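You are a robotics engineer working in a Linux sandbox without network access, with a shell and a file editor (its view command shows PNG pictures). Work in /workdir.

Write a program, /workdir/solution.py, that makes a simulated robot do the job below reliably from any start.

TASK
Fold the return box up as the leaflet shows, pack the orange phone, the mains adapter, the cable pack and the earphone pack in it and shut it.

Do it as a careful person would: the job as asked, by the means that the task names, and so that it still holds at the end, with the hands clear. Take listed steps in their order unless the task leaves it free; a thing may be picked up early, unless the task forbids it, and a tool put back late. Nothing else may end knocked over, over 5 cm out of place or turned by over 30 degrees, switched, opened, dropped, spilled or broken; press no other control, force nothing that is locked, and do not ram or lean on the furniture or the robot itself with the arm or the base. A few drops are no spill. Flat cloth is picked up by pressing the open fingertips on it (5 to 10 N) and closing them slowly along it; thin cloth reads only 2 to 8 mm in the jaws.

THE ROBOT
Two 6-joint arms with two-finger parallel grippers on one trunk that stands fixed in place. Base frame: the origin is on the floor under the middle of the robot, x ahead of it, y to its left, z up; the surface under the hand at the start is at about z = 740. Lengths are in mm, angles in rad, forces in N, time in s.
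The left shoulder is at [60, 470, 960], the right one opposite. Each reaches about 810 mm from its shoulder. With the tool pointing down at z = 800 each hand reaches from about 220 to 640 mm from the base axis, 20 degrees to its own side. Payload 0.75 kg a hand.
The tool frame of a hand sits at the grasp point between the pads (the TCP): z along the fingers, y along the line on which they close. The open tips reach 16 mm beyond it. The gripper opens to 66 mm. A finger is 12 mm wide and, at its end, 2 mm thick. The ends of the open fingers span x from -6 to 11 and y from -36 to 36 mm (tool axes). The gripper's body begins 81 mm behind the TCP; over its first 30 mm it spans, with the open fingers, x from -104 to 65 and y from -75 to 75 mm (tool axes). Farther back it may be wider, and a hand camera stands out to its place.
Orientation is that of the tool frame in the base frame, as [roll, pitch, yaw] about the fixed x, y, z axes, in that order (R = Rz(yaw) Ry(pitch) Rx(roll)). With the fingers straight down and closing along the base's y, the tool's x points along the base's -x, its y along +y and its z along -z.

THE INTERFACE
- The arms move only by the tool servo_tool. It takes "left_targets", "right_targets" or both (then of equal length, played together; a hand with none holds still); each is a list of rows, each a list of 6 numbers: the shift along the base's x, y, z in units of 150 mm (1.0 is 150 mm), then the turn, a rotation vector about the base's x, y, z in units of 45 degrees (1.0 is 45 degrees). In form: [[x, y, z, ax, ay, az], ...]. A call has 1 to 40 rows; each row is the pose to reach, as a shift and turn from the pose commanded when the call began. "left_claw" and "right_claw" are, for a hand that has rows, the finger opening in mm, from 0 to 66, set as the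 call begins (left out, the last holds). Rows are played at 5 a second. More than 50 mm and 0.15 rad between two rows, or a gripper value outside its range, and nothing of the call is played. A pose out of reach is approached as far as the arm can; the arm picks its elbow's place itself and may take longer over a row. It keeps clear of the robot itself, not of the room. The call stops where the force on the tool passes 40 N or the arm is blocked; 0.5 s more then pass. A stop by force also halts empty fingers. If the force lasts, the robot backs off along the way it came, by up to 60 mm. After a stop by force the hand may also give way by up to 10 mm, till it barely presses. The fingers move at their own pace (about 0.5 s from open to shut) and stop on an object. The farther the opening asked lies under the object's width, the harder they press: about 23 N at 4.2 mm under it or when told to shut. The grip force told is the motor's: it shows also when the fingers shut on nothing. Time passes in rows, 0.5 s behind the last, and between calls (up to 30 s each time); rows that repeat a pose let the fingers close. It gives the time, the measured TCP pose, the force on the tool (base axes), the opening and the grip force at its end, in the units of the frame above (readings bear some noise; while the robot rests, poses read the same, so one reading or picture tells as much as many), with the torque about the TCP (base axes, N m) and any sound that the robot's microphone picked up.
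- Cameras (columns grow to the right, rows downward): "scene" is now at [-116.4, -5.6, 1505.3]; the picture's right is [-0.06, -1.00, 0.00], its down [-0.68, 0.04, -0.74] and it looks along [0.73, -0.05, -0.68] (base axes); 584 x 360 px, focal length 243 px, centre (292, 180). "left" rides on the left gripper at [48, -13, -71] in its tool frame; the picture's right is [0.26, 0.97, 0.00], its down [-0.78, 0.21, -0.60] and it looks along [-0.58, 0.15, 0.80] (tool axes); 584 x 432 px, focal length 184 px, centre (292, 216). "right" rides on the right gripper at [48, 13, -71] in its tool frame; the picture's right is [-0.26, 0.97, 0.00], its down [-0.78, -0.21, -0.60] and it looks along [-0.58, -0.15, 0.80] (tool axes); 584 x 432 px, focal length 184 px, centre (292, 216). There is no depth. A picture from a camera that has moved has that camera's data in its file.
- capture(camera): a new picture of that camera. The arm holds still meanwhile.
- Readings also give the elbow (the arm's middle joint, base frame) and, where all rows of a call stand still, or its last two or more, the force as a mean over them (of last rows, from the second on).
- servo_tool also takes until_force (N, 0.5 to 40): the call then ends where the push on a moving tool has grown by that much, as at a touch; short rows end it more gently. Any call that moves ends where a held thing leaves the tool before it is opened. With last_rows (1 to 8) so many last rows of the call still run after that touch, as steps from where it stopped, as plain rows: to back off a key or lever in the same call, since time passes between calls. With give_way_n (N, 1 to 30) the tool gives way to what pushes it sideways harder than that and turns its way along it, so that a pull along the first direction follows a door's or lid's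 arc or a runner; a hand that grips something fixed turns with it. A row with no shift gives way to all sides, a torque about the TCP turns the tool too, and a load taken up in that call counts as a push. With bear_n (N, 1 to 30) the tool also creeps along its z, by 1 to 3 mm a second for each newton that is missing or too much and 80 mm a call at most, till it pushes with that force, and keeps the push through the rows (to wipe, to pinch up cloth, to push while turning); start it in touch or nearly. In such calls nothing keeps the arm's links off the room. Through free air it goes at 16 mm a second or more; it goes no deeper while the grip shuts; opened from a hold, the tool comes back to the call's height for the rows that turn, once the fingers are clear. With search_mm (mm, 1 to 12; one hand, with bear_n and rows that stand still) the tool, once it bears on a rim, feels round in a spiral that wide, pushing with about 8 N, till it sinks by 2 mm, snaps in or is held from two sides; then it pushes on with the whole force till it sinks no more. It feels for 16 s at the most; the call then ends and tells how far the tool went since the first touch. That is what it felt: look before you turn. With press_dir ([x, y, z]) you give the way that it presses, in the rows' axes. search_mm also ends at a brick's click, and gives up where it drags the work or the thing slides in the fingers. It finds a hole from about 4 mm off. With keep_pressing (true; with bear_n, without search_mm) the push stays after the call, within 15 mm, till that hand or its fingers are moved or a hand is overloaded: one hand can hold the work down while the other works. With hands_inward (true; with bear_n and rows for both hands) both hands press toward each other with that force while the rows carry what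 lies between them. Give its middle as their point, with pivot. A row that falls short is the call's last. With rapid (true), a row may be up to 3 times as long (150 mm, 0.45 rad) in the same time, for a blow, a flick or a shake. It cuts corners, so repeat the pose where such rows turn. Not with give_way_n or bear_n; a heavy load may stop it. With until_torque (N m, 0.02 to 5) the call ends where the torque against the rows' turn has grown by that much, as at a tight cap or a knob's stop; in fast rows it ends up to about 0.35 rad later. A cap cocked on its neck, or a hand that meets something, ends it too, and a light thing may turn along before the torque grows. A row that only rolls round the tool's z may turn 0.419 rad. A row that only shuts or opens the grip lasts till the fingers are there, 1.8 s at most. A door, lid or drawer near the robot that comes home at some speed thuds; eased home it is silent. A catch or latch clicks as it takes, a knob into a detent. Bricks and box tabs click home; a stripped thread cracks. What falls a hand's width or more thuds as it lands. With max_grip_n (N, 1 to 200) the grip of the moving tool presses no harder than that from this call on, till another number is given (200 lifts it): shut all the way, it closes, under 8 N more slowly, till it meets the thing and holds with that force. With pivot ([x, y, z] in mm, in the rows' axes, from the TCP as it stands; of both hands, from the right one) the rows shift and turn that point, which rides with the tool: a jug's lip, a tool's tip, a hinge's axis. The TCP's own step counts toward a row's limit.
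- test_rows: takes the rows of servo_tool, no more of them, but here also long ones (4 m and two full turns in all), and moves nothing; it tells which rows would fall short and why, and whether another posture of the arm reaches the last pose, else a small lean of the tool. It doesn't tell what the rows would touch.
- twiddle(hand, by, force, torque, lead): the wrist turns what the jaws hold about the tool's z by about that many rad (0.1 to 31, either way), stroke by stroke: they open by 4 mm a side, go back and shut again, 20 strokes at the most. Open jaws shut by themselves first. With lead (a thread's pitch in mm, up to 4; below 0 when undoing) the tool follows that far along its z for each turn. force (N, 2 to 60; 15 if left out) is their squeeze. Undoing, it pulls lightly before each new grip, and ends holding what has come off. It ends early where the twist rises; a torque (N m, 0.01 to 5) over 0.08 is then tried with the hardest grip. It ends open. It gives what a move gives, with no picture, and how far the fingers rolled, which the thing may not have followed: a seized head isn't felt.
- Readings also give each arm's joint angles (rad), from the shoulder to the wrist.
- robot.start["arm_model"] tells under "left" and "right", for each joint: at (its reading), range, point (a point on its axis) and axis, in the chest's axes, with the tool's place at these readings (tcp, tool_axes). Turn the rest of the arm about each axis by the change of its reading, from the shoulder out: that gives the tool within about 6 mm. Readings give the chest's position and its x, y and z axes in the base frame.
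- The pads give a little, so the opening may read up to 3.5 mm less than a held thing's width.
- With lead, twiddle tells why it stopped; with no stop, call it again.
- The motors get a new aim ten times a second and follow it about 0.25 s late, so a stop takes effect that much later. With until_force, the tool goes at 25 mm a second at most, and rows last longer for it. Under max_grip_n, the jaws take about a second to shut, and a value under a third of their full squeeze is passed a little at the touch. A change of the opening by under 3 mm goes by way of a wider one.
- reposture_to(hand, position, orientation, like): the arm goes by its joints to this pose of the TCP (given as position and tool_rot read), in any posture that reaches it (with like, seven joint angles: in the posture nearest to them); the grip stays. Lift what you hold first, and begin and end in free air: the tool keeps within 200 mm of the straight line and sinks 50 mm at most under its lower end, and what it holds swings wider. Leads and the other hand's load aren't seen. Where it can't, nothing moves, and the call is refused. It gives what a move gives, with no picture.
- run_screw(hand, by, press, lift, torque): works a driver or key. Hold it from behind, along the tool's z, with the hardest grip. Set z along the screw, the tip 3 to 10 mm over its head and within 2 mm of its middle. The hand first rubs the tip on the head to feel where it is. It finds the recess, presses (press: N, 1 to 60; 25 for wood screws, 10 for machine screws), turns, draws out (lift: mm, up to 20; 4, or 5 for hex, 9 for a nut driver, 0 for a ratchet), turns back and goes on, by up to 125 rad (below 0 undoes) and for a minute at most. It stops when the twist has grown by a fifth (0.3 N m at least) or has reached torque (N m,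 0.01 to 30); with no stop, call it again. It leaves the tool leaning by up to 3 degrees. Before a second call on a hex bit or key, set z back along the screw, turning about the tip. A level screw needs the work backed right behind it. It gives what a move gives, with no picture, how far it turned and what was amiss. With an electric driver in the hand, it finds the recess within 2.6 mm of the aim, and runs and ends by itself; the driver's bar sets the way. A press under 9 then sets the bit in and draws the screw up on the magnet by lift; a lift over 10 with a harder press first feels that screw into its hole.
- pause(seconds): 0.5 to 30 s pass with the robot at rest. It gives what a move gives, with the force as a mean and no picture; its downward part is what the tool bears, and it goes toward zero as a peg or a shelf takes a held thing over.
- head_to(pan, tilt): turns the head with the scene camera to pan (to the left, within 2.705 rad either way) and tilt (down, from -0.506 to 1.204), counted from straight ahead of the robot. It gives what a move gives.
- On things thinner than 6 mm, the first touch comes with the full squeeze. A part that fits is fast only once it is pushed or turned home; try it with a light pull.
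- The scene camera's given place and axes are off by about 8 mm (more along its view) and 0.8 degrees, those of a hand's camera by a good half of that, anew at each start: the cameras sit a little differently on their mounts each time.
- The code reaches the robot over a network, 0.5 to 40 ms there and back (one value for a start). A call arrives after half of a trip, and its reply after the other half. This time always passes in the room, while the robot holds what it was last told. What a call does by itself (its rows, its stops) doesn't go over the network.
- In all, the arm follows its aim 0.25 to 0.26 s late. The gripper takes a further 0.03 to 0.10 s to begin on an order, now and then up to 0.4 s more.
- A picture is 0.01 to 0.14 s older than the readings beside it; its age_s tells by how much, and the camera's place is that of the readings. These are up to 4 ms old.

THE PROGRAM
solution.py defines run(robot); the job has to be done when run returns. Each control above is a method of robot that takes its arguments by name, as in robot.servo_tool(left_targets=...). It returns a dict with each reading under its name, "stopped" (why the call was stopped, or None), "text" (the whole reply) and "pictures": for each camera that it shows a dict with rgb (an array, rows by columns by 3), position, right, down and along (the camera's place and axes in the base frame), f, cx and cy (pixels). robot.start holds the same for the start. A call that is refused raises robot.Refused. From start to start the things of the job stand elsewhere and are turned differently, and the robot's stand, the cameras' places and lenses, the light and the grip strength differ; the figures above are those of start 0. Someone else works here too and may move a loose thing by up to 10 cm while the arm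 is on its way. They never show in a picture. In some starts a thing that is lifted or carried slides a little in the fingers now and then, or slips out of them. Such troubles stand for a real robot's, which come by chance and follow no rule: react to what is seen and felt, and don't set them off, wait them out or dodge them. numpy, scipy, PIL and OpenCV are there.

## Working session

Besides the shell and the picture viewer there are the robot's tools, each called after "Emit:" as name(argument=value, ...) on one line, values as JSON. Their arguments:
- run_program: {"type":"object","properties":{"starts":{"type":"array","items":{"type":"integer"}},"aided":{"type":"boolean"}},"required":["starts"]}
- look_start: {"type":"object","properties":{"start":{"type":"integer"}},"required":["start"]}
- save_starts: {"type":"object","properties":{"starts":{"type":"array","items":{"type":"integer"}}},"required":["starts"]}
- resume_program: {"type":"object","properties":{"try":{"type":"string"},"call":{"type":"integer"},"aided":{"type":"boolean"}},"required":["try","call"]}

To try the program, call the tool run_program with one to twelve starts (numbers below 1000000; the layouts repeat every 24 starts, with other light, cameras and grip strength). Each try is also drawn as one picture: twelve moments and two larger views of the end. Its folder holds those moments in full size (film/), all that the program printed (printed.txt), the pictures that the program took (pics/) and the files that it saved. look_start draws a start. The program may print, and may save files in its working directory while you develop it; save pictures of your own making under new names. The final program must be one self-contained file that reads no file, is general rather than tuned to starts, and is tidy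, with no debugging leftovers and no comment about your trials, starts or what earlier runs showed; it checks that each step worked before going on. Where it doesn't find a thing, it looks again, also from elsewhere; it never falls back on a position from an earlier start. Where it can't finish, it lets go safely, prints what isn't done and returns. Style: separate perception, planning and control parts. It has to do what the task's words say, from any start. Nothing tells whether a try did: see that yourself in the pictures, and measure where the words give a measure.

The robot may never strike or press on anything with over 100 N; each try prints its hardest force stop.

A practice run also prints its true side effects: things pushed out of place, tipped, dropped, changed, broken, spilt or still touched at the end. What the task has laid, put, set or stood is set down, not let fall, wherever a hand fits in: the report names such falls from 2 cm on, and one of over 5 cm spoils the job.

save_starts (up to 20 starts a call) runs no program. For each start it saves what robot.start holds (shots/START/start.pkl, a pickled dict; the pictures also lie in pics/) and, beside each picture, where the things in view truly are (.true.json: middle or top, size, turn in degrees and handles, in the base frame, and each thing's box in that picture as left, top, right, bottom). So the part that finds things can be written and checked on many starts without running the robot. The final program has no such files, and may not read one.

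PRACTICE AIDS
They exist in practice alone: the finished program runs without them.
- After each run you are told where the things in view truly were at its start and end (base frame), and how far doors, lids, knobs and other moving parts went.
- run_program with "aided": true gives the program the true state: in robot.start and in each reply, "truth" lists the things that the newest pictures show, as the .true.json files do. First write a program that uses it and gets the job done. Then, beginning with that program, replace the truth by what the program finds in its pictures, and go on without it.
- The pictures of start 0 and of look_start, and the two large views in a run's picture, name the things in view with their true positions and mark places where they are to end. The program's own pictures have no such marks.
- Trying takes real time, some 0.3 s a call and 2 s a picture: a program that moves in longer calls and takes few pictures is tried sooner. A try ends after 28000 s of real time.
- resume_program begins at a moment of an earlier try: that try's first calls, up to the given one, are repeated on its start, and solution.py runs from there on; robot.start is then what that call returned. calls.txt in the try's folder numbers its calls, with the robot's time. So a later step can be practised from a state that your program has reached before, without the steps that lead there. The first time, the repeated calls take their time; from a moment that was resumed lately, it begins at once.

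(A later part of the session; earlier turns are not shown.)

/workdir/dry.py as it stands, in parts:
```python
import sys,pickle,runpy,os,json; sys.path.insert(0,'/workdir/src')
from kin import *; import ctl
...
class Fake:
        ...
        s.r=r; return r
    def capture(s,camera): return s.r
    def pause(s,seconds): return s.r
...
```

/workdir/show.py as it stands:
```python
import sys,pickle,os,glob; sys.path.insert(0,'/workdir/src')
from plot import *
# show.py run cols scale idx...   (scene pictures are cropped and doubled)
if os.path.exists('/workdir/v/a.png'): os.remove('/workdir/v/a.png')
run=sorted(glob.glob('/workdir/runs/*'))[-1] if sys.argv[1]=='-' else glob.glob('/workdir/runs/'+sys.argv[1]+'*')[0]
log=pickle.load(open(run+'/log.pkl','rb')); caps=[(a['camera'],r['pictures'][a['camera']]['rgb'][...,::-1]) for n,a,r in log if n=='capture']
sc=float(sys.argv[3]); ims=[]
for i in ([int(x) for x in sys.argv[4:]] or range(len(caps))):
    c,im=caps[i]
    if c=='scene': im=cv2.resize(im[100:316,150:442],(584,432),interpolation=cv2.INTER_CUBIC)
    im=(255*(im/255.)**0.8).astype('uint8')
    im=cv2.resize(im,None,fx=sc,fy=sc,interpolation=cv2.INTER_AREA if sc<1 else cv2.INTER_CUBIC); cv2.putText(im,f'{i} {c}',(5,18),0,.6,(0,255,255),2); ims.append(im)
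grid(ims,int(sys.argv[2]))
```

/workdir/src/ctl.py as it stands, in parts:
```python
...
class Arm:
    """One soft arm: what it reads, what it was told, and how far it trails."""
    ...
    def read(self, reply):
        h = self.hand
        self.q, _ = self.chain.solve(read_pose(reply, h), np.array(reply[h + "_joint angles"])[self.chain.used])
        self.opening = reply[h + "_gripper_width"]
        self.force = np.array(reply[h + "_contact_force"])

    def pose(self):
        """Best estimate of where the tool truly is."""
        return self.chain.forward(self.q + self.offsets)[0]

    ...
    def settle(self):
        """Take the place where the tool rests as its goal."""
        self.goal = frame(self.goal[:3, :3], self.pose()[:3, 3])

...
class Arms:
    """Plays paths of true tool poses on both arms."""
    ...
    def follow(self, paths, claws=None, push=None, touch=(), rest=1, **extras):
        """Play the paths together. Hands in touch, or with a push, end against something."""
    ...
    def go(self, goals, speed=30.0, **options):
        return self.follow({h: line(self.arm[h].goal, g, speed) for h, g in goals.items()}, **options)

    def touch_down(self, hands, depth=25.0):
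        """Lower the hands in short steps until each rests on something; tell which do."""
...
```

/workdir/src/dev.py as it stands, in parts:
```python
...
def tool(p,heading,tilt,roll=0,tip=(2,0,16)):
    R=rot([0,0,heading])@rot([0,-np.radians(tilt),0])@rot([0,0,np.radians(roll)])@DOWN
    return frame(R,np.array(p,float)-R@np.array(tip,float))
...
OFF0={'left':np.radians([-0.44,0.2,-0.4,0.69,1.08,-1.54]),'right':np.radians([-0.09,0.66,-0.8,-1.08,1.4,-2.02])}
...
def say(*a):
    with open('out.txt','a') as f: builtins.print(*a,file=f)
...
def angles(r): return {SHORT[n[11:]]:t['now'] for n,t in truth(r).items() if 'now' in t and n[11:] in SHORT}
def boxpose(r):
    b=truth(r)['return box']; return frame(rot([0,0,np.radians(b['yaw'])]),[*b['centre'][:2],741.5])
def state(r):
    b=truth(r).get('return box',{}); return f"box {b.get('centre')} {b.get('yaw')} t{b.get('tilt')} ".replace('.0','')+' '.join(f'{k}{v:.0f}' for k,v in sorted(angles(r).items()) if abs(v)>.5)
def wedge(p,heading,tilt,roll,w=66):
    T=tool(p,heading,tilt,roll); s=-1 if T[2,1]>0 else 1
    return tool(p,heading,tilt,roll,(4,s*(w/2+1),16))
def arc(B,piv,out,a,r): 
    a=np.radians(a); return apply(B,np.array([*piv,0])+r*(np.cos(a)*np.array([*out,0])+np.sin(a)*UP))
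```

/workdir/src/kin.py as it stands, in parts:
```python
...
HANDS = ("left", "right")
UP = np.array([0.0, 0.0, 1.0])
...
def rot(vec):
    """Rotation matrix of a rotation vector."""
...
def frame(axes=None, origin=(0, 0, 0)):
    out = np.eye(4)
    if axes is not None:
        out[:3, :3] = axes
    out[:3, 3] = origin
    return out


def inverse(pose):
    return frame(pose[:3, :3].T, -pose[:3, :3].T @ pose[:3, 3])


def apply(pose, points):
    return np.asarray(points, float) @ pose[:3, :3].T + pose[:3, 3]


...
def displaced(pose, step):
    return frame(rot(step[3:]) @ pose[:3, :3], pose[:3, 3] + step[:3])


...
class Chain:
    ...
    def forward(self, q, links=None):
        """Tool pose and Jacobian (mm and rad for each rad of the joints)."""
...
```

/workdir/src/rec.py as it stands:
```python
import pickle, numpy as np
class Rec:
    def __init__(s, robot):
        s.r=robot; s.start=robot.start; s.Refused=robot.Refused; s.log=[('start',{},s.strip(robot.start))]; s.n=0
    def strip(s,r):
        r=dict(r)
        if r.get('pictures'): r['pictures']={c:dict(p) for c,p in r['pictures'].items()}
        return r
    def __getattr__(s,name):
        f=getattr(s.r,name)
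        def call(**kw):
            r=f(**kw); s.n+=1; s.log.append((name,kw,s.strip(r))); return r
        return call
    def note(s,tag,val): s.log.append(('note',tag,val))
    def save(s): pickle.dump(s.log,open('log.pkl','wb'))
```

Emit:
run_program(starts=[0], aided=true)

```text
start 0: the program ran to its end; ended at 39 s after 26 calls; force stops 0; side effects: none; picture: runs/015_start0/film.png
truly, at the start (base frame, mm): return box middle [408.0, 26.0, 741.0], turned 165.0 degrees; orange phone middle [404.0, 377.0, 748.0], turned 114.0 degrees; return box inside top [408.0, 24.0, 743.0], turned 165.0 degrees; mains adapter middle [635.0, 276.0, 751.0], turned 11.0 degrees; cable pack middle [383.0, -351.0, 750.0], turned -24.0 degrees; earphone pack middle [629.0, -350.0, 749.0], turned 174.0 degrees; return box right front ear middle [314.0, 154.0, 741.0], turned to -0.0 degrees (shut 90.0, open 0.0); return box right side middle [288.0, 57.0, 741.0], turned to 0.0 degrees (shut 90.0, open 0.0); return box front wall middle [433.0, 122.0, 741.0], turned to -0.0 degrees (shut 90.0, open 0.0); return box wall top middle [440.0, 149.0, 741.0], turned to -0.0 degrees (shut 90.0, open 0.0); return box inner wall middle [447.0, 175.0, 741.0], turned to -0.0 degrees (shut 90.0, open 0.0); return box lid middle [359.0, -160.0, 741.0], turned to -0.0 degrees (shut 90.0, open 0.0); return box right lid wing middle [249.0, -134.0, 741.0], turned to 0.0 degrees (shut 90.0, open 0.0); return box lid flap middle [337.0, -246.0, 741.0], turned to 0.0 degrees (shut 90.0, open 0.0); return box right back ear middle [264.0, -38.0, 741.0], turned to 0.0 degrees (shut 90.0, open 0.0); return box back wall middle [383.0, -70.0, 741.0], turned to -0.0 degrees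 (shut 90.0, open 0.0)
truly, at the end (base frame, mm): return box middle [414.0, 21.0, 742.0], turned 164.0 degrees; orange phone middle [404.0, 377.0, 748.0], turned 114.0 degrees; return box inside top [414.0, 19.0, 743.0], turned 164.0 degrees; mains adapter middle [635.0, 276.0, 751.0], turned 11.0 degrees; cable pack middle [383.0, -351.0, 750.0], turned -24.0 degrees; return box right side middle [295.0, 55.0, 743.0], turned to 3.7 degrees (shut 90.0, open 0.0); return box left side middle [533.0, -13.0, 743.0], turned to 3.5 degrees (shut 90.0, open 0.0); return box right front ear middle [323.0, 151.0, 743.0], turned to 0.0 degrees (shut 90.0, open 0.0); return box left back ear middle [506.0, -108.0, 743.0], turned to 0.0 degrees (shut 90.0, open 0.0); return box left front ear middle [560.0, 83.0, 743.0], turned to 0.0 degrees (shut 90.0, open 0.0); return box right back ear middle [269.0, -40.0, 743.0], turned to -0.0 degrees (shut 90.0, open 0.0); return box front wall middle [441.0, 116.0, 742.0], turned to 0.0 degrees (shut 90.0, open 0.0); return box back wall middle [387.0, -74.0, 741.0], turned to -0.0 degrees (shut 90.0, open 0.0); return box wall top middle [449.0, 142.0, 742.0], turned to -0.0 degrees (shut 90.0, open 0.0); return box inner wall middle [456.0, 169.0, 742.0], turned to -0.0 degrees (shut 90.0, open 0.0); return box left lid wing middle [469.0, -198.0, 742.0], turned to 0.0 degrees (shut 90.0, open 0.0)
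truly, parts that move: return box right front ear turns from 90 (shut) to 0 (open) degrees: -0 at the start, -0 to -0 on the way, 0 at the end; return box right side turns from 90 (shut) to 0 (open) degrees: 0 at the start, 0 to 17 on the way, 3.7 at the end; return box front wall turns from 90 (shut) to 0 (open) degrees: -0 at the start, -0 to 0.1 on the way, 0 at the end; return box wall top turns from 90 (shut) to 0 (open) degrees: -0 at the start, -0 to -0 on the way, -0 at the end; return box inner wall turns from 90 (shut) to 0 (open) degrees: -0 at the start, -0 to -0 on the way, -0 at the end; return box lid turns from 90 (shut) to 0 (open) degrees: -0 at the start, -0.1 to -0 on the way, -0.1 at the end; return box right lid wing turns from 90 (shut) to 0 (open) degrees: 0 at the start, 0 to 0 on the way, 0 at the end; return box lid flap turns from 90 (shut) to 0 (open) degrees: 0 at the start, 0 to 0 on the way, 0 at the end
```

```bash
cd /workdir; cat $(ls -d runs/* | tail -1)/out.txt; python show.py - 2 0.7
```

```text
in l tip [151.  -13.8  -2.3] F [ 8.2 -3.3  5.5] r tip [-147.1   14.2   -1.5] F [-12.5 -12.   -7.6]  box [408, 26, 741] 165 t0 
N l tip [146.2 -15.   -1.6] F [ 8.9 -1.7  5.9] r tip [-146.2   12.8    1.7] F [-1.8  6.7 -0.2]  box [409, 27, 743] 166 t1 
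a5 l tip [145.5 -14.2   1.8] F [20.6 -4.9  8. ] r tip [-147.    18.1    0.9] F [-21.   -9.4  -7.4]  box [409, 23, 741] 165 t0 LS3 RS4
a10 l tip [145.1 -14.4   5.2] F [18.7 -4.1  8.1] r tip [-146.3   20.1    4.8] F [-16.3  -5.1  -5.5]  box [409, 22, 741] 164 t0 LS8 RS8
a20 l tip [143.1 -14.6  12.8] F [21.3 -5.8 10.5] r tip [-145.    20.4   13. ] F [-19.8 -10.3  -4.5]  box [409, 22, 741] 164 t0 LS18 RS17
a30 l tip [128.3 -19.3  20.2] F [ 9.8 -3.6  7. ] r tip [-123.2   10.    21.2] F [ -8.9 -12.8  -1.9]  box [407, 25, 741] 164 t0 LS4 RS4
a40 l tip [125.2 -19.2  26.7] F [10.1 -2.6  7.9] r tip [-120.5   10.1   28.9] F [-5.8 -7.6 -2.3]  box [407, 25, 741] 164 t0 LS4 RS4
a50 l tip [125.  -25.3  30.3] F [ 22.6 -12.4  13.6] r tip [-128.    20.8   32.8] F [-1.8 17.3 13.5]  box [413, 21, 741] 164 t0 LS4 RS4
rel l tip [155.1 -14.1  45.5] F [-11.    4.   -5.9] r tip [-156.6   13.8   45.3] F [ 3.4  1.8 -4.5]  box [414, 21, 742] 164 t0 LS4 RS4
box [414, 21, 742] 164 t0 LS4 RS4
```

```bash
cd /workdir; cat > solution.py <<'E'
import sys; sys.path.insert(0,'/workdir/src')
from dev import *
@wrap
def run(robot):
    A=Arms(robot)
    for h in HANDS: A[h].offsets=OFF0[h]; A[h].goal=A[h].pose()
    B=frame(rot([0,0,np.radians(165.3)]),[408,26,741.5])
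    def rep(t):
        say(t,f"tip {apply(inverse(B)@A['left'].pose(),A['left'].contact)} F {B[:3,:3].T@A['left'].force} hold {B[:3,:3].T@A['right'].force}",(A.reply['stopped'] or '')[:30],state(A.reply))
    X,Y=B[:3,0],B[:3,1]
    rho=np.radians(15)
    R=rot(Y*rho)@tool([0,0,0],np.radians(-104.7),25)[:3,:3]
    a=A['left']; a.contact=np.array([9,np.sign(R[:,1]@X)*33,16]); dz=0
    G=lambda x,z:frame(R,apply(B,[x,-35,z+dz])-R@a.contact)
    H=lambda z:tool(apply(B,[-10,45,z]),np.radians(75.3),40,0,(9,0,16))
    def T(t):
        m=np.interp(t,[20,70],[0,8]); t=np.radians(t); r=rho+.08
        e=np.array([99+49.6*np.cos(t)+1.5*np.sin(t),49.6*np.sin(t)-1.5*np.cos(t)])
        return G(*(e-m*(np.array([np.sin(r),np.cos(r)]) if t<np.pi/2-r else np.array([np.cos(t),np.sin(t)]))))
    def F(t):
        n=np.interp(t,[0,20,45],[12,10,0]); f=np.interp(t,[0,14],[0,6]); t=np.radians(t)
        return X*(-n*np.cos(t)-f*np.sin(t))+UP*(-n*np.sin(t)+f*np.cos(t))
    def sweep(ts):
        A.follow({'left':[T(t) for t in ts],'right':[]},push={'left':[F(t) for t in ts],'right':[-18*UP-X*(F(t)@X)*.7 for t in ts]})
    A.go({'left':G(154,80),'right':H(80)})
    A.go({'left':G(154,22),'right':H(24)},speed=12); A.go({'left':G(154,7),'right':H(10)},speed=6)
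    L=A.touch_down(HANDS,depth=18); say(L)
    dz=a.pose()[2,3]-G(154,-1.5)[2,3]
    A.follow({'right':[]},push={'right':-18*UP})
    A.go({'left':G(148,-1.5)},speed=2,touch=['left']); rep('in')
    sweep([0,0]); rep('N')
    sweep(np.arange(3,46,4.2)); rep('p1')
    if angles(A.reply).get('RS',0)<25:
        A.go({'left':G(156,36)},speed=10); A.go({'left':G(154,5)},speed=10); A.touch_down(['left'])
        A.go({'left':G(147,-1.5)},speed=2,touch=['left']); rep('in')
        sweep([4,4]); sweep(np.arange(8,46,4.2)); rep('p2')
    last=45
    for top in (45,70,90,105,120,135):
        if top>last: sweep(np.arange(max(last-25,30),top+1,5)); rep(f'top{top}')
        last=top
        A.follow({'left':[T(t) for t in np.arange(top,max(top-41,4),-5)],'right':[]},touch=['left'],push={'right':-18*UP}); rep('back')
        say(state(robot.pause(seconds=5)))
        if top==90: robot.capture(camera='left')
    A.go({'left':displaced(a.goal,np.r_[0,0,70,0,0,0])})
    for i in range(3): say(state(robot.pause(seconds=30)))
    robot.capture(camera='left');robot.capture(camera='scene')
E
python dry.py 0 2>&1 | tail -4
```

```text
left min [ 0.8  0.1  1.5 -0.1  0.1 -2.3] max [1.  0.6 2.1 1.5 1.4 0.8] last [ 0.9  0.3  1.8  0.4  0.5 -1.4] minabs q4 0.14
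right min [ 0.8  0.1  1.4 -0.   0.3 -1.7] max [0.9 0.8 1.7 1.4 1.5 0.8] last [ 0.8  0.8  1.7  1.3  0.3 -1.7] minabs q4 0.3
60 calls
```

```bash
cd /workdir; sed -i "s/np.radians(-104.7),25/np.radians(-104.7),8/" solution.py; python dry.py 0 2>&1 | tail -4
```

```text
left min [ 0.9  0.2  1.5 -0.3  0.3 -0.8] max [ 1.1  0.6  1.9 -0.   1.4  0.8] last [ 1.   0.4  1.7 -0.1  0.7 -0.8] minabs q4 0.33
right min [ 0.8  0.1  1.4 -0.   0.3 -1.7] max [0.9 0.8 1.7 1.4 1.5 0.8] last [ 0.8  0.8  1.7  1.3  0.3 -1.7] minabs q4 0.3
60 calls
```

Emit:
run_program(starts=[0], aided=true)

```text
start 0: the program ran to its end; ended at 190 s after 53 calls; force stops 0; side effects: rb box is still touched; picture: runs/016_start0/film.png
truly, at the start (base frame, mm): return box middle [408.0, 26.0, 741.0], turned 165.0 degrees; orange phone middle [404.0, 377.0, 748.0], turned 114.0 degrees; return box inside top [408.0, 24.0, 743.0], turned 165.0 degrees; mains adapter middle [635.0, 276.0, 751.0], turned 11.0 degrees; cable pack middle [383.0, -351.0, 750.0], turned -24.0 degrees; earphone pack middle [629.0, -350.0, 749.0], turned 174.0 degrees; return box right front ear middle [314.0, 154.0, 741.0], turned to -0.0 degrees (shut 90.0, open 0.0); return box right side middle [288.0, 57.0, 741.0], turned to 0.0 degrees (shut 90.0, open 0.0); return box front wall middle [433.0, 122.0, 741.0], turned to -0.0 degrees (shut 90.0, open 0.0); return box wall top middle [440.0, 149.0, 741.0], turned to -0.0 degrees (shut 90.0, open 0.0); return box inner wall middle [447.0, 175.0, 741.0], turned to -0.0 degrees (shut 90.0, open 0.0); return box lid middle [359.0, -160.0, 741.0], turned to -0.0 degrees (shut 90.0, open 0.0); return box right lid wing middle [249.0, -134.0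, 741.0], turned to 0.0 degrees (shut 90.0, open 0.0); return box lid flap middle [337.0, -246.0, 741.0], turned to 0.0 degrees (shut 90.0, open 0.0); return box right back ear middle [264.0, -38.0, 741.0], turned to 0.0 degrees (shut 90.0, open 0.0); return box back wall middle [383.0, -70.0, 741.0], turned to -0.0 degrees (shut 90.0, open 0.0)
truly, at the end (base frame, mm): return box middle [410.0, 26.0, 741.0], turned 163.0 degrees; orange phone middle [404.0, 377.0, 748.0], turned 114.0 degrees; return box inside top [410.0, 24.0, 743.0], turned 163.0 degrees; mains adapter middle [635.0, 276.0, 751.0], turned 11.0 degrees; cable pack middle [383.0, -351.0, 750.0], turned -24.0 degrees; earphone pack middle [629.0, -350.0, 749.0], turned 174.0 degrees; return box back wall middle [381.0, -68.0, 741.0], turned to 0.1 degrees (shut 90.0, open 0.0); return box left side middle [528.0, -11.0, 742.0], turned to 0.1 degrees (shut 90.0, open 0.0); return box left back ear middle [499.0, -105.0, 742.0], turned to 0.1 degrees (shut 90.0, open 0.0); return box right side middle [292.0, 63.0, 742.0], turned to 0.5 degrees (shut 90.0, open 0.0); return box right back ear middle [263.0, -31.0, 742.0], turned to 0.1 degrees (shut 90.0, open 0.0); return box lid middle [353.0, -157.0, 742.0], turned to -0.1 degrees (shut 90.0, open 0.0); return box front wall middle [440.0, 120.0, 742.0], turned to 0.2 degrees (shut 90.0, open 0.0); return box wall top middle [448.0, 147.0, 742.0], turned to -0.0 degrees (shut 90.0, open 0.0); return box right front ear middle [322.0, 158.0, 742.0], turned to -0.0 degrees (shut 90.0, open 0.0); return box left lid wing middle [460.0, -194.0, 742.0], turned to 0.0 degrees (shut 90.0, open 0.0)
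truly, parts that move: return box right front ear turns from 90 (shut) to 0 (open) degrees: -0 at the start, -0 to -0 on the way, -0 at the end; return box right side turns from 90 (shut) to 0 (open) degrees: 0 at the start, 0 to 0.6 on the way, 0.5 at the end; return box front wall turns from 90 (shut) to 0 (open) degrees: -0 at the start, -0 to 0.3 on the way, 0.2 at the end; return box wall top turns from 90 (shut) to 0 (open) degrees: -0 at the start, -0 to -0 on the way, -0 at the end; return box inner wall turns from 90 (shut) to 0 (open) degrees: -0 at the start, -0 to -0 on the way, -0 at the end; return box lid turns from 90 (shut) to 0 (open) degrees: -0 at the start, -0.1 to -0 on the way, -0.1 at the end; return box right lid wing turns from 90 (shut) to 0 (open) degrees: 0 at the start, 0 to 0 on the way, 0 at the end; return box lid flap turns from 90 (shut) to 0 (open) degrees: 0 at the start, 0 to 0 on the way, 0 at the end
```

```bash
cd /workdir; cat $(ls -d runs/* | tail -1)/out.txt; python show.py - 3 0.7
```

```text
['left', 'right']
in tip [149.8 -36.5  -2.3] F [10.9 -8.4  7.2] hold [ 1.3  0.8 14. ]  box [410, 29, 741] 165 t0 
N tip [141.  -39.7  -1.6] F [11.7 -3.   3.3] hold [-9.2  0.2 14.2]  box [412, 25, 741] 163 t0 
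p1 tip [124.4 -35.1  34.3] F [ 1.6 -1.  -6.6] hold [ 0.   3.8 16.9]  box [410, 25, 741] 163 t0 
in tip [149.4 -35.1  -2.2] F [ 9.8 -7.   6. ] hold [-1.1  2.8 16.1]  box [410, 25, 741] 163 t0 
p2 tip [124.1 -36.   35. ] F [ 2.1 -1.1 -6.7] hold [ 1.4  4.4 18. ]  box [409, 25, 741] 163 t0 RS1
back tip [150.6 -36.5   1. ] F [-2.   0.8  4.5] hold [ 2.8  6.  19.2]  box [410, 26, 741] 163 t0 RS1
box [410, 26, 741] 163 t0 RS1
top70 tip [105.5 -38.5  41.7] F [ 8.2 -7.4  1.9] hold [-3.8 -0.8 15.3]  box [410, 26, 741] 163 t0 RS1
back tip [142.8 -36.3  20.5] F [-2.9  2.1  4. ] hold [ 0.7  1.  16.7]  box [410, 26, 741] 163 t0 RS1
box [410, 26, 741] 163 t0 RS1
top90 tip [ 90.2 -38.9  43.1] F [ 9.5 -7.8  1.4] hold [ 0.2  5.3 17. ]  box [410, 26, 741] 163 t0 RS1
back tip [130.1 -35.3  32.4] F [-9.3  8.6 -4.6] hold [ 4.2  4.6 16.9]  box [410, 26, 741] 163 t0 RS1
box [410, 26, 741] 163 t0 RS1
top105 tip [ 79.9 -41.5  41.2] F [ 9.1 -6.8  2.2] hold [-3.3 -2.9 14.1]  box [410, 26, 741] 163 t0 RS1
back tip [119.9 -37.5  37.8] F [-9.6  7.3 -4.6] hold [ 3.1  4.8 17.8]  box [410, 26, 741] 163 t0 RS1
box [410, 26, 741] 163 t0 RS1
top120 tip [ 72.5 -42.3  35.5] F [10.1 -8.   1.6] hold [-2.5  0.1 15. ]  box [410, 26, 741] 163 t0 RS1
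back tip [109.2 -35.5  40.3] F [-10.    7.8  -4.2] hold [ 1.5  5.2 18.1]  box [410, 26, 741] 163 t0 RS1
box [410, 26, 741] 163 t0 RS1
top135 tip [ 66.  -41.8  26.7] F [ 9.  -7.1  2.3] hold [ 0.3  2.  15.5]  box [410, 26, 741] 163 t0 RS1
back tip [ 96.7 -35.9  42.4] F [-10.2   8.   -3.8] hold [ 0.8  0.4 14.2]  box [410, 26, 741] 163 t0 RS1
box [410, 26, 741] 163 t0 RS1
box [410, 26, 741] 163 t0 RS1
box [410, 26, 741] 163 t0 RS1
box [410, 26, 741] 163 t0 
```

```bash
cd /workdir; python - <<'E'
s=open('solution.py').read()
i=s.index("    A.go({'left':G(148,-1.5)}"); j=s.index("    last=45")
s=s[:i]+"""    def slide():
        ns=[1,3,6,9,12]
        A.follow({'left':[G(x,-1.5) for x in np.linspace(153,147.6,5)],'right':[]},push={'left':[-X*n-4*UP for n in ns],'right':[-18*UP+X*n*.7 for n in ns]}); rep('in')
    for k in range(3):
        slide()
        sweep(np.arange(3,46,4.2)); rep('p1')
        if angles(A.reply).get('RS',0)>25: break
        A.go({'left':G(156,36)},speed=10); A.go({'left':G(154,5)},speed=10); A.touch_down(['left']); rep('td')
    else: return
"""+s[j:]
s=s.replace("99+49.6*np.cos(t)+1.5*np.sin(t),49.6*np.sin(t)","99+48.6*np.cos(t)+1.5*np.sin(t),48.6*np.sin(t)")
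s=s.replace("""rep('back')
        say(state(robot.pause(seconds=5)))""","""say('back',angles(A.reply).get('RS'),angles(robot.pause(seconds=5)).get('RS'))""")
s=s.replace("say(state(robot.pause(seconds=30)))","say(angles(robot.pause(seconds=30)).get('RS'))")
open('solution.py','w').write(s)
E
python dry.py 0 2>&1 | tail -4
```

```text
left min [ 0.9  0.2  1.5 -0.3  0.3 -0.7] max [ 1.1  0.6  1.9 -0.   1.4  0.8] last [ 1.1  0.6  1.9 -0.3  0.3 -0.5] minabs q4 0.33
right min [ 0.8  0.1  1.4 -0.   0.3 -1.7] max [0.9 0.8 1.7 1.4 1.5 0.8] last [ 0.8  0.8  1.7  1.3  0.3 -1.7] minabs q4 0.3
94 calls
```

Emit:
run_program(starts=[0], aided=true)

```text
start 0: the program ran to its end; ended at 58 s after 51 calls; force stops 0; side effects: rb box is still touched; picture: runs/017_start0/film.png
truly, at the start (base frame, mm): return box middle [408.0, 26.0, 741.0], turned 165.0 degrees; orange phone middle [404.0, 377.0, 748.0], turned 114.0 degrees; return box inside top [408.0, 24.0, 743.0], turned 165.0 degrees; mains adapter middle [635.0, 276.0, 751.0], turned 11.0 degrees; cable pack middle [383.0, -351.0, 750.0], turned -24.0 degrees; earphone pack middle [629.0, -350.0, 749.0], turned 174.0 degrees; return box right front ear middle [314.0, 154.0, 741.0], turned to -0.0 degrees (shut 90.0, open 0.0); return box right side middle [288.0, 57.0, 741.0], turned to 0.0 degrees (shut 90.0, open 0.0); return box front wall middle [433.0, 122.0, 741.0], turned to -0.0 degrees (shut 90.0, open 0.0); return box wall top middle [440.0, 149.0, 741.0], turned to -0.0 degrees (shut 90.0, open 0.0); return box inner wall middle [447.0, 175.0, 741.0], turned to -0.0 degrees (shut 90.0, open 0.0); return box lid middle [359.0, -160.0, 741.0], turned to -0.0 degrees (shut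 90.0, open 0.0); return box right lid wing middle [249.0, -134.0, 741.0], turned to 0.0 degrees (shut 90.0, open 0.0); return box lid flap middle [337.0, -246.0, 741.0], turned to 0.0 degrees (shut 90.0, open 0.0); return box right back ear middle [264.0, -38.0, 741.0], turned to 0.0 degrees (shut 90.0, open 0.0); return box back wall middle [383.0, -70.0, 741.0], turned to -0.0 degrees (shut 90.0, open 0.0)
truly, at the end (base frame, mm): return box middle [411.0, 25.0, 741.0], turned 160.0 degrees; orange phone middle [404.0, 377.0, 748.0], turned 114.0 degrees; return box inside top [410.0, 24.0, 743.0], turned 160.0 degrees; mains adapter middle [635.0, 276.0, 751.0], turned 11.0 degrees; cable pack middle [383.0, -351.0, 750.0], turned -24.0 degrees; earphone pack middle [629.0, -350.0, 749.0], turned 174.0 degrees; return box right side middle [295.0, 68.0, 742.0], turned to 0.4 degrees (shut 90.0, open 0.0); return box back wall middle [377.0, -67.0, 742.0], turned to 0.1 degrees (shut 90.0, open 0.0); return box right front ear middle [329.0, 162.0, 742.0], turned to 0.0 degrees (shut 90.0, open 0.0); return box right back ear middle [261.0, -25.0, 742.0], turned to 0.1 degrees (shut 90.0, open 0.0); return box left side middle [527.0, -17.0, 742.0], turned to 0.2 degrees (shut 90.0, open 0.0); return box left back ear middle [493.0, -109.0, 742.0], turned to 0.2 degrees (shut 90.0, open 0.0); return box lid middle [345.0, -155.0, 742.0], turned to -0.1 degrees (shut 90.0, open 0.0); return box front wall middle [445.0, 118.0, 742.0], turned to 0.3 degrees (shut 90.0, open 0.0); return box wall top middle [454.0, 144.0, 742.0], turned to -0.0 degrees (shut 90.0, open 0.0); return box left lid wing middle [450.0, -197.0, 742.0], turned to -0.0 degrees (shut 90.0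, open 0.0)
truly, parts that move: return box right front ear turns from 90 (shut) to 0 (open) degrees: -0 at the start, -0 to -0 on the way, 0 at the end; return box right side turns from 90 (shut) to 0 (open) degrees: 0 at the start, 0 to 0.8 on the way, 0.4 at the end; return box front wall turns from 90 (shut) to 0 (open) degrees: -0 at the start, -0 to 0.3 on the way, 0.3 at the end; return box wall top turns from 90 (shut) to 0 (open) degrees: -0 at the start, -0 to -0 on the way, -0 at the end; return box inner wall turns from 90 (shut) to 0 (open) degrees: -0 at the start, -0 to -0 on the way, -0 at the end; return box lid turns from 90 (shut) to 0 (open) degrees: -0 at the start, -0.1 to -0 on the way, -0.1 at the end; return box right lid wing turns from 90 (shut) to 0 (open) degrees: 0 at the start, 0 to 0 on the way, 0 at the end; return box lid flap turns from 90 (shut) to 0 (open) degrees: 0 at the start, 0 to 0 on the way, 0 at the end
```

```bash
cd /workdir; cat $(ls -d runs/* | tail -1)/out.txt; python show.py - 3 0.7
```

```text
['right', 'left']
in tip [144.4 -38.3  -2.4] F [20.2 -8.5 10.3] hold [-7.   2.8 16.4]  box [410, 27, 741] 164 t0 
p1 tip [124.1 -35.2  34.9] F [ 2.2 -1.6 -6.5] hold [-0.9  3.5 16.4]  box [409, 26, 741] 163 t0 
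td tip [151.7 -35.2  -2.3] F [ 9.8 -9.1 11.2] hold [-1.3  2.1 15.1]  box [409, 27, 741] 163 t0 
in tip [143.6 -39.1  -2.1] F [ 23.3 -10.8  10.4] hold [-4.1  5.7 15.9]  box [410, 26, 741] 162 t0 
p1 tip [124.1 -35.5  34.5] F [ 2.5 -1.8 -6.9] hold [-0.3  4.  17.3]  box [410, 26, 741] 161 t0 RS1
td tip [153.1 -34.1  -2.4] F [  8.1 -10.9  13.2] hold [ 0.5  5.2 17.9]  box [410, 26, 741] 161 t0 RS1
in tip [140.6 -39.8  -2.1] F [16.5 -8.4  4.9] hold [-7.8  0.1 13.5]  box [412, 26, 741] 160 t0 
p1 tip [125.8 -36.5  34.6] F [ 2.5 -1.5 -5.7] hold [ 0.5  3.1 17.6]  box [411, 25, 741] 160 t0 
td tip [151.8 -34.4  -2.4] F [ 7.  -7.3 12.8] hold [ 1.2  2.  16.6]  box [411, 25, 741] 160 t0 Traceback (most recent call last):
  File "/workdir/show.py", line 13, in <module>
    grid(ims,int(sys.argv[2]))
    ~~~~^^^^^^^^^^^^^^^^^^^^^^
  File "/workdir/src/plot.py", line 19, in grid
    h=max(i.shape[0] for i in ims); w=max(i.shape[1] for i in ims)
ValueError: max() iterable argument is empty
```

```bash
cd /workdir; python - <<'E'
import sys,pickle; sys.path.insert(0,'src')
from dev import *
np.set_printoptions(precision=2)
log=pickle.load(open('runs/015_start0/log.pkl','rb')); st=log[0][2]
B=rot([0,0,np.radians(165.3)])
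A={h:Arm(st,h) for h in HANDS}
for n,k,r in [l for l in log if l[0]=='servo_tool'][-9:]:
    o=[]
    for h in HANDS:
        a=A[h]; a.read(r); J=a.chain.forward(a.q)[1]; w=np.r_[np.array(r[h+'_contact_force'])*1e-3,r[h+'_torque']]
        o.append(f"{h[0]} M {B.T@r[h+'_torque']} tau {J.T@w}")
    print(*o,angles(r).get('RS'))
E
cat runs/015_start0/calls.txt | tail -14 | cut -c1-150
```

```text
l M [-0.16 -0.    0.12] tau [ 1.44 -0.58  2.47 -0.56  0.95  0.07] r M [ 0.12 -0.18  0.28] tau [-2.65  1.7  -2.38  0.03 -2.43 -0.07] 0.0
l M [ 0.26 -0.43 -0.3 ] tau [ 2.59 -0.66  2.44 -0.65  1.94  0.11] r M [-0.14  0.44 -0.31] tau [-3.47  0.51  0.9  -0.69 -0.63 -0.09] -0.0
l M [-0.12  0.09  0.2 ] tau [ 4.77  0.54  6.5  -1.48  3.01  0.08] r M [ 0.1  -0.17  0.07] tau [-8.36  0.93 -3.64 -0.41 -3.9   0.05] 4.1
l M [-0.16  0.15  0.09] tau [ 4.56  0.03  5.58 -1.35  3.04 -0.04] r M [ 0.06 -0.13  0.03] tau [-7.26  0.96 -2.35 -0.55 -2.78  0.05] 8.4
l M [-0.11  0.32  0.07] tau [ 4.8  -0.69  5.96 -1.45  3.84 -0.16] r M [ 0.18 -0.27  0.  ] tau [-7.61 -0.51 -4.43 -0.51 -3.15  0.12] 17.0
l M [-0.1   0.29  0.21] tau [ 1.61 -1.38  2.24 -0.48  1.8  -0.04] r M [ 0.31 -0.22 -0.02] tau [-1.26 -1.28 -4.03 -0.1  -1.96  0.05] 3.7
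l M [-0.03  0.29  0.16] tau [ 2.09 -1.88  1.88 -0.24  2.13 -0.09] r M [-0.29 -0.    0.05] tau [-0.98 -0.51 -2.48 -0.17 -1.42  0.07] 3.7
l M [1.28 2.3  1.1 ] tau [ 1.52 -3.9   3.71 -0.71  3.33 -1.3 ] r M [-1.37 -1.91  0.4 ] tau [-5.77 -6.22 -0.4   0.91  0.97  1.05] 3.7
l M [ 0.09 -0.18 -0.17] tau [-2.04  0.72 -2.97  0.67 -2.07 -0.01] r M [-0.06  0.15  0.02] tau [ 1.34  3.32  2.6   0.08  0.93 -0.07] 3.7
13 16.4 s servo_tool
14 17.3 s servo_tool
15 18.7 s servo_tool
16 20.3 s servo_tool
17 21.6 s servo_tool
18 23.0 s servo_tool
19 24.4 s servo_tool
20 25.7 s servo_tool
21 25.8 s capture
22 25.8 s capture
23 25.9 s capture
24 28.0 s servo_tool
25 38.6 s pause
26 38.6 s capture
```

```bash
cd /workdir; python - <<'E'
s=open('solution.py').read()
i=s.index("    A.go({'left':G(154,80)"); j=s.index("    last=45")
s=s[:i]+"""    A.go({'right':H(80)}); A.go({'right':H(24)},speed=12); A.go({'right':H(10)},speed=6)
    A.touch_down(['right']); A.follow({'right':[]},push={'right':-12*UP})
    A.go({'right':displaced(A['right'].goal,np.r_[-45,0,0,0,0,0])},speed=6,push={'right':-10*UP}); rep('drag')
    B=boxpose(robot.capture(camera='right')); X,Y=B[:3,0],B[:3,1]
    A.follow({'right':[]},push={'right':-18*UP})
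    A.go({'left':G(158,80)}); A.go({'left':G(158,-8)},speed=8); rep('low'); robot.capture(camera='left')
    for ts in ([0,2,4],[6,8,10],[13,16,20],[25,30],[35,40,45]): sweep(ts); rep(ts[-1])
"""+s[j:]
s=s.replace("m=np.interp(t,[20,70],[0,8])","m=7").replace("[12,10,0]","[3,3,0]").replace("99+48.6*np.cos(t)+1.5*np.sin(t),48.6*np.sin(t)","99+49.6*np.cos(t)+1.5*np.sin(t),49.6*np.sin(t)").replace("[-10,45,z]","[-10,15,z]").replace("[x,-35,z+dz]","[x,-15,z+dz]")
open('solution.py','w').write(s)
E
python - <<'E'
s=open('/workdir/dry.py').read()
s=s.replace("def capture(s,camera): return s.r","def capture(s,camera): return s.r")
E
python dry.py 0 2>&1 | tail -4
```

```text
left min [ 0.9  0.2  1.5 -0.3  0.4 -0.8] max [ 1.1  0.6  1.9 -0.   1.4  0.8] last [ 1.   0.4  1.6 -0.1  0.8 -0.8] minabs q4 0.41
right min [ 0.8  0.2  1.4 -0.   0.2 -1.7] max [0.9 0.8 1.7 1.4 1.6 0.8] last [ 0.9  0.7  1.7  1.4  0.2 -1.7] minabs q4 0.23
40 calls
```

Emit:
run_program(starts=[0], aided=true)

```text
start 0: the program ran to its end; ended at 183 s after 47 calls; force stops 0; side effects: rb box is still touched; picture: runs/018_start0/film.png
truly, at the start (base frame, mm): return box middle [408.0, 26.0, 741.0], turned 165.0 degrees; orange phone middle [404.0, 377.0, 748.0], turned 114.0 degrees; return box inside top [408.0, 24.0, 743.0], turned 165.0 degrees; mains adapter middle [635.0, 276.0, 751.0], turned 11.0 degrees; cable pack middle [383.0, -351.0, 750.0], turned -24.0 degrees; earphone pack middle [629.0, -350.0, 749.0], turned 174.0 degrees; return box right front ear middle [314.0, 154.0, 741.0], turned to -0.0 degrees (shut 90.0, open 0.0); return box right side middle [288.0, 57.0, 741.0], turned to 0.0 degrees (shut 90.0, open 0.0); return box front wall middle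 [433.0, 122.0, 741.0], turned to -0.0 degrees (shut 90.0, open 0.0); return box wall top middle [440.0, 149.0, 741.0], turned to -0.0 degrees (shut 90.0, open 0.0); return box inner wall middle [447.0, 175.0, 741.0], turned to -0.0 degrees (shut 90.0, open 0.0); return box lid middle [359.0, -160.0, 741.0], turned to -0.0 degrees (shut 90.0, open 0.0); return box right lid wing middle [249.0, -134.0, 741.0], turned to 0.0 degrees (shut 90.0, open 0.0); return box lid flap middle [337.0, -246.0, 741.0], turned to 0.0 degrees (shut 90.0, open 0.0); return box right back ear middle [264.0, -38.0, 741.0], turned to 0.0 degrees (shut 90.0, open 0.0); return box back wall middle [383.0, -70.0, 741.0], turned to -0.0 degrees (shut 90.0, open 0.0)
truly, at the end (base frame, mm): return box middle [339.0, 16.0, 741.0], turned 168.0 degrees; orange phone middle [404.0, 377.0, 748.0], turned 114.0 degrees; return box inside top [338.0, 14.0, 743.0], turned 168.0 degrees; cable pack middle [383.0, -351.0, 750.0], turned -24.0 degrees; earphone pack middle [629.0, -350.0, 749.0], turned 174.0 degrees; return box back wall middle [319.0, -81.0, 741.0], turned to 0.0 degrees (shut 90.0, open 0.0); return box front wall middle [359.0, 112.0, 742.0], turned to -0.0 degrees (shut 90.0, open 0.0); return box left side middle [460.0, -10.0, 742.0], turned to 0.1 degrees (shut 90.0, open 0.0); return box right side middle [218.0, 41.0, 742.0], turned to 0.1 degrees (shut 90.0, open 0.0); return box left back ear middle [439.0, -106.0, 742.0], turned to 0.1 degrees (shut 90.0, open 0.0); return box wall top middle [365.0, 140.0, 742.0], turned to 0.0 degrees (shut 90.0, open 0.0); return box lid middle [299.0, -172.0, 742.0], turned to -0.0 degrees (shut 90.0, open 0.0); return box left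 front ear middle [480.0, 88.0, 742.0], turned to -0.0 degrees (shut 90.0, open 0.0); return box right front ear middle [239.0, 139.0, 742.0], turned to -0.0 degrees (shut 90.0, open 0.0); return box inner wall middle [371.0, 167.0, 742.0], turned to -0.0 degrees (shut 90.0, open 0.0); return box left lid wing middle [409.0, -199.0, 742.0], turned to 0.0 degrees (shut 90.0, open 0.0)
truly, parts that move: return box right front ear turns from 90 (shut) to 0 (open) degrees: -0 at the start, -0 to -0 on the way, -0 at the end; return box right side turns from 90 (shut) to 0 (open) degrees: 0 at the start, 0 to 0.1 on the way, 0.1 at the end; return box front wall turns from 90 (shut) to 0 (open) degrees: -0 at the start, -0 to -0 on the way, -0 at the end; return box wall top turns from 90 (shut) to 0 (open) degrees: -0 at the start, -0 to -0 on the way, 0 at the end; return box inner wall turns from 90 (shut) to 0 (open) degrees: -0 at the start, -0 to -0 on the way, -0 at the end; return box lid turns from 90 (shut) to 0 (open) degrees: -0 at the start, -0 to -0 on the way, -0 at the end; return box right lid wing turns from 90 (shut) to 0 (open) degrees: 0 at the start, 0 to 0 on the way, 0 at the end; return box lid flap turns from 90 (shut) to 0 (open) degrees: 0 at the start, 0 to 0 on the way, 0 at the end
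```

```bash
cd /workdir; cat $(ls -d runs/* | tail -1)/out.txt; python show.py - 3 0.7
```

```text
drag tip [119.3 -67.3 255.7] F [-2.   1.1  0.3] hold [-6.2 -7.5 -0.5]  box [372, 25, 741] 166 t0 
low tip [156.6 -13.7  38.4] F [-1.7  3.6  4. ] hold [-5.4 -5.3  2.9]  box [370, 24, 741] 166 t0 
4 tip [149.9 -15.   20.5] F [ 1.4 -0.3  3.9] hold [-3.7 -2.1  4.3]  box [369, 23, 741] 166 t0 
10 tip [149.8 -15.1  20.2] F [ 0.8 -1.3  4.6] hold [-7.6 -7.4  0.6]  box [364, 23, 741] 167 t0 
20 tip [149.6 -16.4  18.4] F [ 4.7 -5.5  2.8] hold [-5.7 -8.5 -2.5]  box [356, 22, 741] 167 t0 
30 tip [126.8  -9.4  27.5] F [ 1.6 -2.  -5.6] hold [-5.8 -7.2 -1.1]  box [346, 21, 741] 168 t0 
45 tip [118.9 -10.   37.5] F [-1.8  3.6 -5.3] hold [-3.  -5.   1.1]  box [345, 21, 741] 168 t0 
back 0.1 0.1
top70 tip [104.2 -15.6  48.7] F [ 7.8 -8.7  1.3] hold [-3.  -1.5  6. ]  box [340, 15, 741] 168 t0 
back 0.1 0.1
top90 tip [ 91.  -16.9  48. ] F [ 8.8 -8.2  1.3] hold [-2.8  0.8  5. ]  box [339, 15, 741] 168 t0 
back 0.1 0.1
top105 tip [ 80.9 -19.2  45.3] F [ 8.3 -8.9  0.9] hold [-2.   0.7  5.1]  box [338, 16, 741] 168 t0 
back 0.1 0.1
top120 tip [ 71.7 -20.2  40.1] F [ 8.8 -8.5  2.4] hold [-0.9  1.7  6.4]  box [338, 16, 741] 168 t0 
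back 0.1 0.1
top135 tip [ 63.7 -17.7  34.6] F [ 6.6 -5.5  3.1] hold [-3.3  0.5  6.4]  box [337, 16, 741] 168 t0 
back 0.1 0.1
0.1
0.1
0.1
```

```bash
cd /workdir; python - <<'E'
import sys,pickle; sys.path.insert(0,'src')
from dev import *
log=pickle.load(open('runs/018_start0/log.pkl','rb'))
S=[l for l in log if l[0]=='servo_tool']
for i,(n,k,r) in enumerate(S):
    t=r['text'].split('\n')[0]
    if 'reach' in r['text'] and i<19: print(i,t[:420],np.round(r['left_position']),np.round(r['left_elbow']))
E
ls runs/018_start0/film
```

```text
15 clock: 23.2 [246.  60. 806.] [ 125.  303. 1207.]
16 clock: 24.0 [252.  60. 788.] [ 132.  293. 1199.]
17 clock: 25.0 [253.  60. 788.] [ 132.  293. 1199.]
18 clock: 25.7 [253.  61. 786.] [ 133.  292. 1198.]
00_0s.png
01_10s.png
02_21s.png
03_36s.png
04_46s.png
05_57s.png
06_63s.png
07_73s.png
08_84s.png
09_121s.png
10_182s.png
11_183s.png
```

View /workdir/runs/018_start0/film.png

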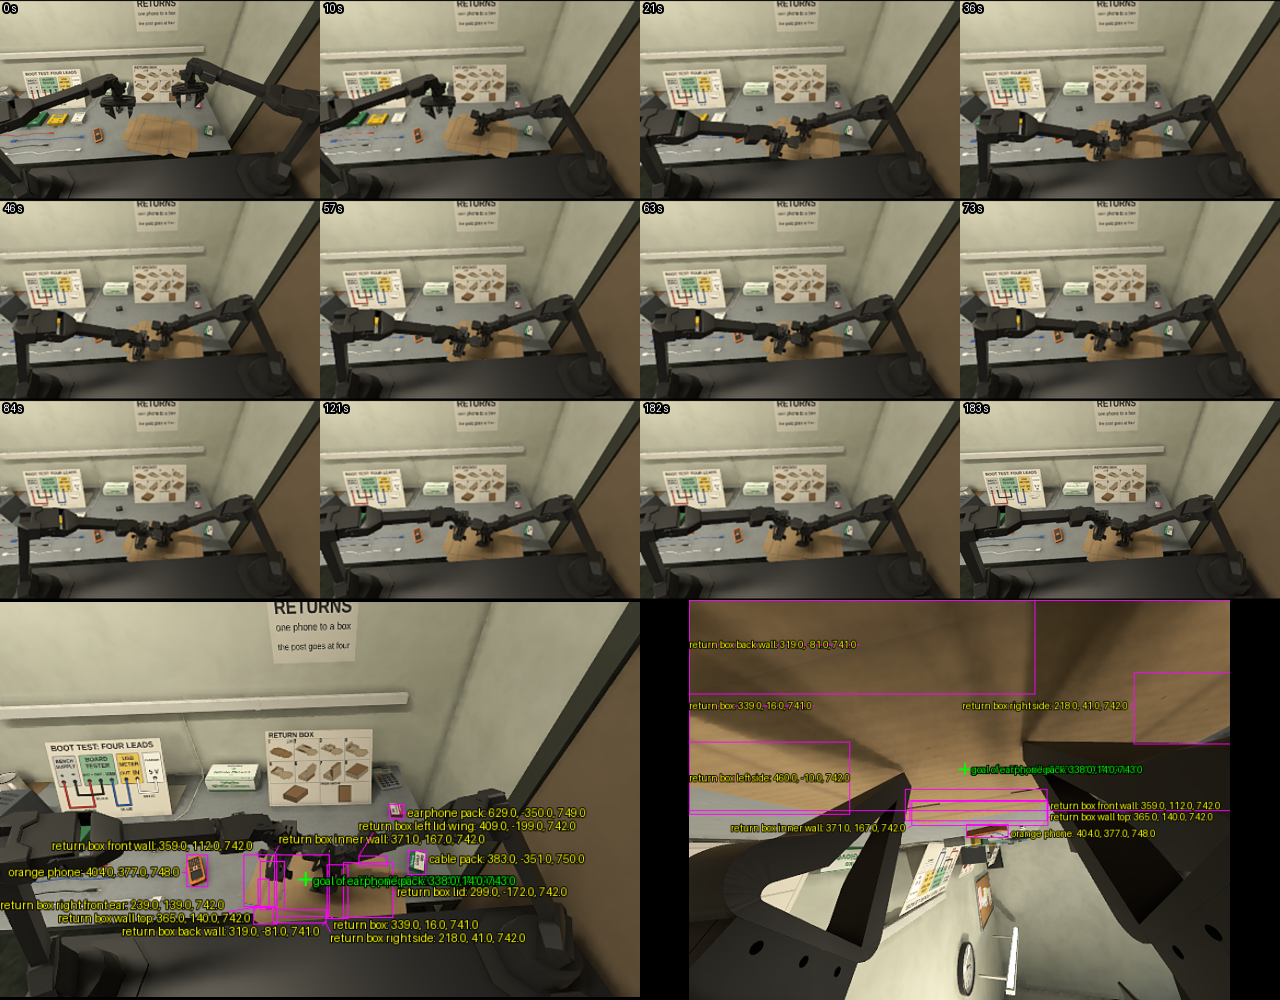

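```bash
cd /workdir; python - <<'E'
import sys,pickle; sys.path.insert(0,'src')
from dev import *
log=pickle.load(open('runs/018_start0/log.pkl','rb'))
S=[l for l in log if l[0]=='servo_tool']
for i in (15,16,18):
    print([l[:500] for l in S[i][2]['text'].split('\n') if 'reach' in l or 'stop' in l], np.round(S[i][2]['left_joint angles'],2), np.round(S[i][2]['right_position']))
E
```

```text
["left hand out of reach, approached as far as the arm can: row 7 (row 7: the arm would meet the robot's body; short by 9.0 mm and 0.0 rad)"] [ 1.2  0.4  0.   1.9 -0.3  0.5 -0.4] [370.   1. 765.]
["left hand out of reach, approached as far as the arm can: row 1 (row 1: the arm would meet the robot's body; short by 26.0 mm and 0.017 rad)"] [ 1.2  0.5  0.   1.9 -0.3  0.5 -0.4] [369.   1. 765.]
["left hand out of reach, approached as far as the arm can: row 1 (row 1: the arm would meet the robot's body; short by 15.0 mm and 0.017 rad)"] [ 1.2  0.5  0.   1.9 -0.3  0.5 -0.4] [355.   0. 766.]
```

```bash
cd /workdir; cat > solution.py <<'E'
import sys; sys.path.insert(0,'/workdir/src')
from dev import *
@wrap
def run(robot):
    A=Arms(robot)
    for h in HANDS: A[h].offsets=OFF0[h]; A[h].goal=A[h].pose()
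    B=frame(rot([0,0,np.radians(165.3)]),[408,26,741.5]); X,Y=B[:3,0],B[:3,1]
    a=A['right']; l=A['left']
    def rep(t):
        say(t,f"tip {apply(inverse(B)@a.pose(),a.contact)} F {B[:3,:3].T@a.force} hold {apply(inverse(B),l.pose()[:3,3])[1]:.1f} {B[:3,:3].T@l.force}",(A.reply['stopped'] or '')[:30],state(A.reply))
    P=lambda x,y,z=0:apply(B,[x,y,z])
    hd=np.radians(75.3)
    H=lambda z:tool(P(0,150,z),-1.1,40,0,(9,0,16))
    dz=0
    W=lambda p:wedge(p+UP*dz,hd,50,-90)
    a.contact=apply(inverse(W(np.zeros(3))),[0,0,0])
    A.go({'left':H(80),'right':W(P(0,306,80))})
    A.go({'left':H(24),'right':W(P(0,306,20))},speed=12)
    A.go({'left':H(10),'right':W(P(0,306,6))},speed=6)
    A.touch_down(HANDS); rep('c')
    dz=a.pose()[2,3]-W(P(0,315,-1.5))[2,3]
    robot.capture(camera='right')
    g=l.goal
    for p in (10,18,24):
        A.follow({'left':[],'right':[]},push={'left':-14*UP,'right':-p*UP},rest=4); rep(f'press{p}')
        for d,f in ((6,4),(10,8),(16,10)):
            A.go({'left':displaced(g,np.r_[Y*d,0,0,0])},speed=2,push={'left':-14*UP+Y*f}); rep(f'drag{d}')
        robot.capture(camera='right')
        if angles(A.reply).get('FLAP',0)>3: break
        A.go({'left':g},speed=4,push={'left':-14*UP-Y*2})
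    else: return
    B=boxpose(A.reply); B[2,3]=741.5
    l.settle(); A.follow({'left':[]},push={'left':-18*UP})
    for top in (20,45,70,90,110,130,150):
        A.follow({'right':[W(arc(B,(0,261),(0,1),t,29)) for t in np.arange(max(top-45,5),top+1,5)]},touch=['right'],rest=2); rep(f'top{top}')
        A.follow({'right':[W(arc(B,(0,261),(0,1),t,29)) for t in np.arange(top,max(top-51,0),-5)]},touch=['right'])
        say('back',angles(A.reply).get('FLAP'),angles(robot.pause(seconds=5)).get('FLAP'))
    for i in range(3): say(angles(robot.pause(seconds=30)).get('FLAP'))
    robot.capture(camera='right')
E
python dry.py 0 2>&1 | tail -4
```

```text
left min [ 0.9  0.2  1.1 -0.1  0.2 -0. ] max [1.1 1.  1.5 0.  1.4 0.8] last [ 1.1  1.   1.2  0.   0.3 -0. ] minabs q4 0.25
right min [ 0.2 -0.1  1.5  0.1  0.6 -1.4] max [0.8 0.5 2.5 2.  1.5 0.9] last [ 0.2  0.5  2.5  2.   0.7 -1.4] minabs q4 0.62
39 calls
```

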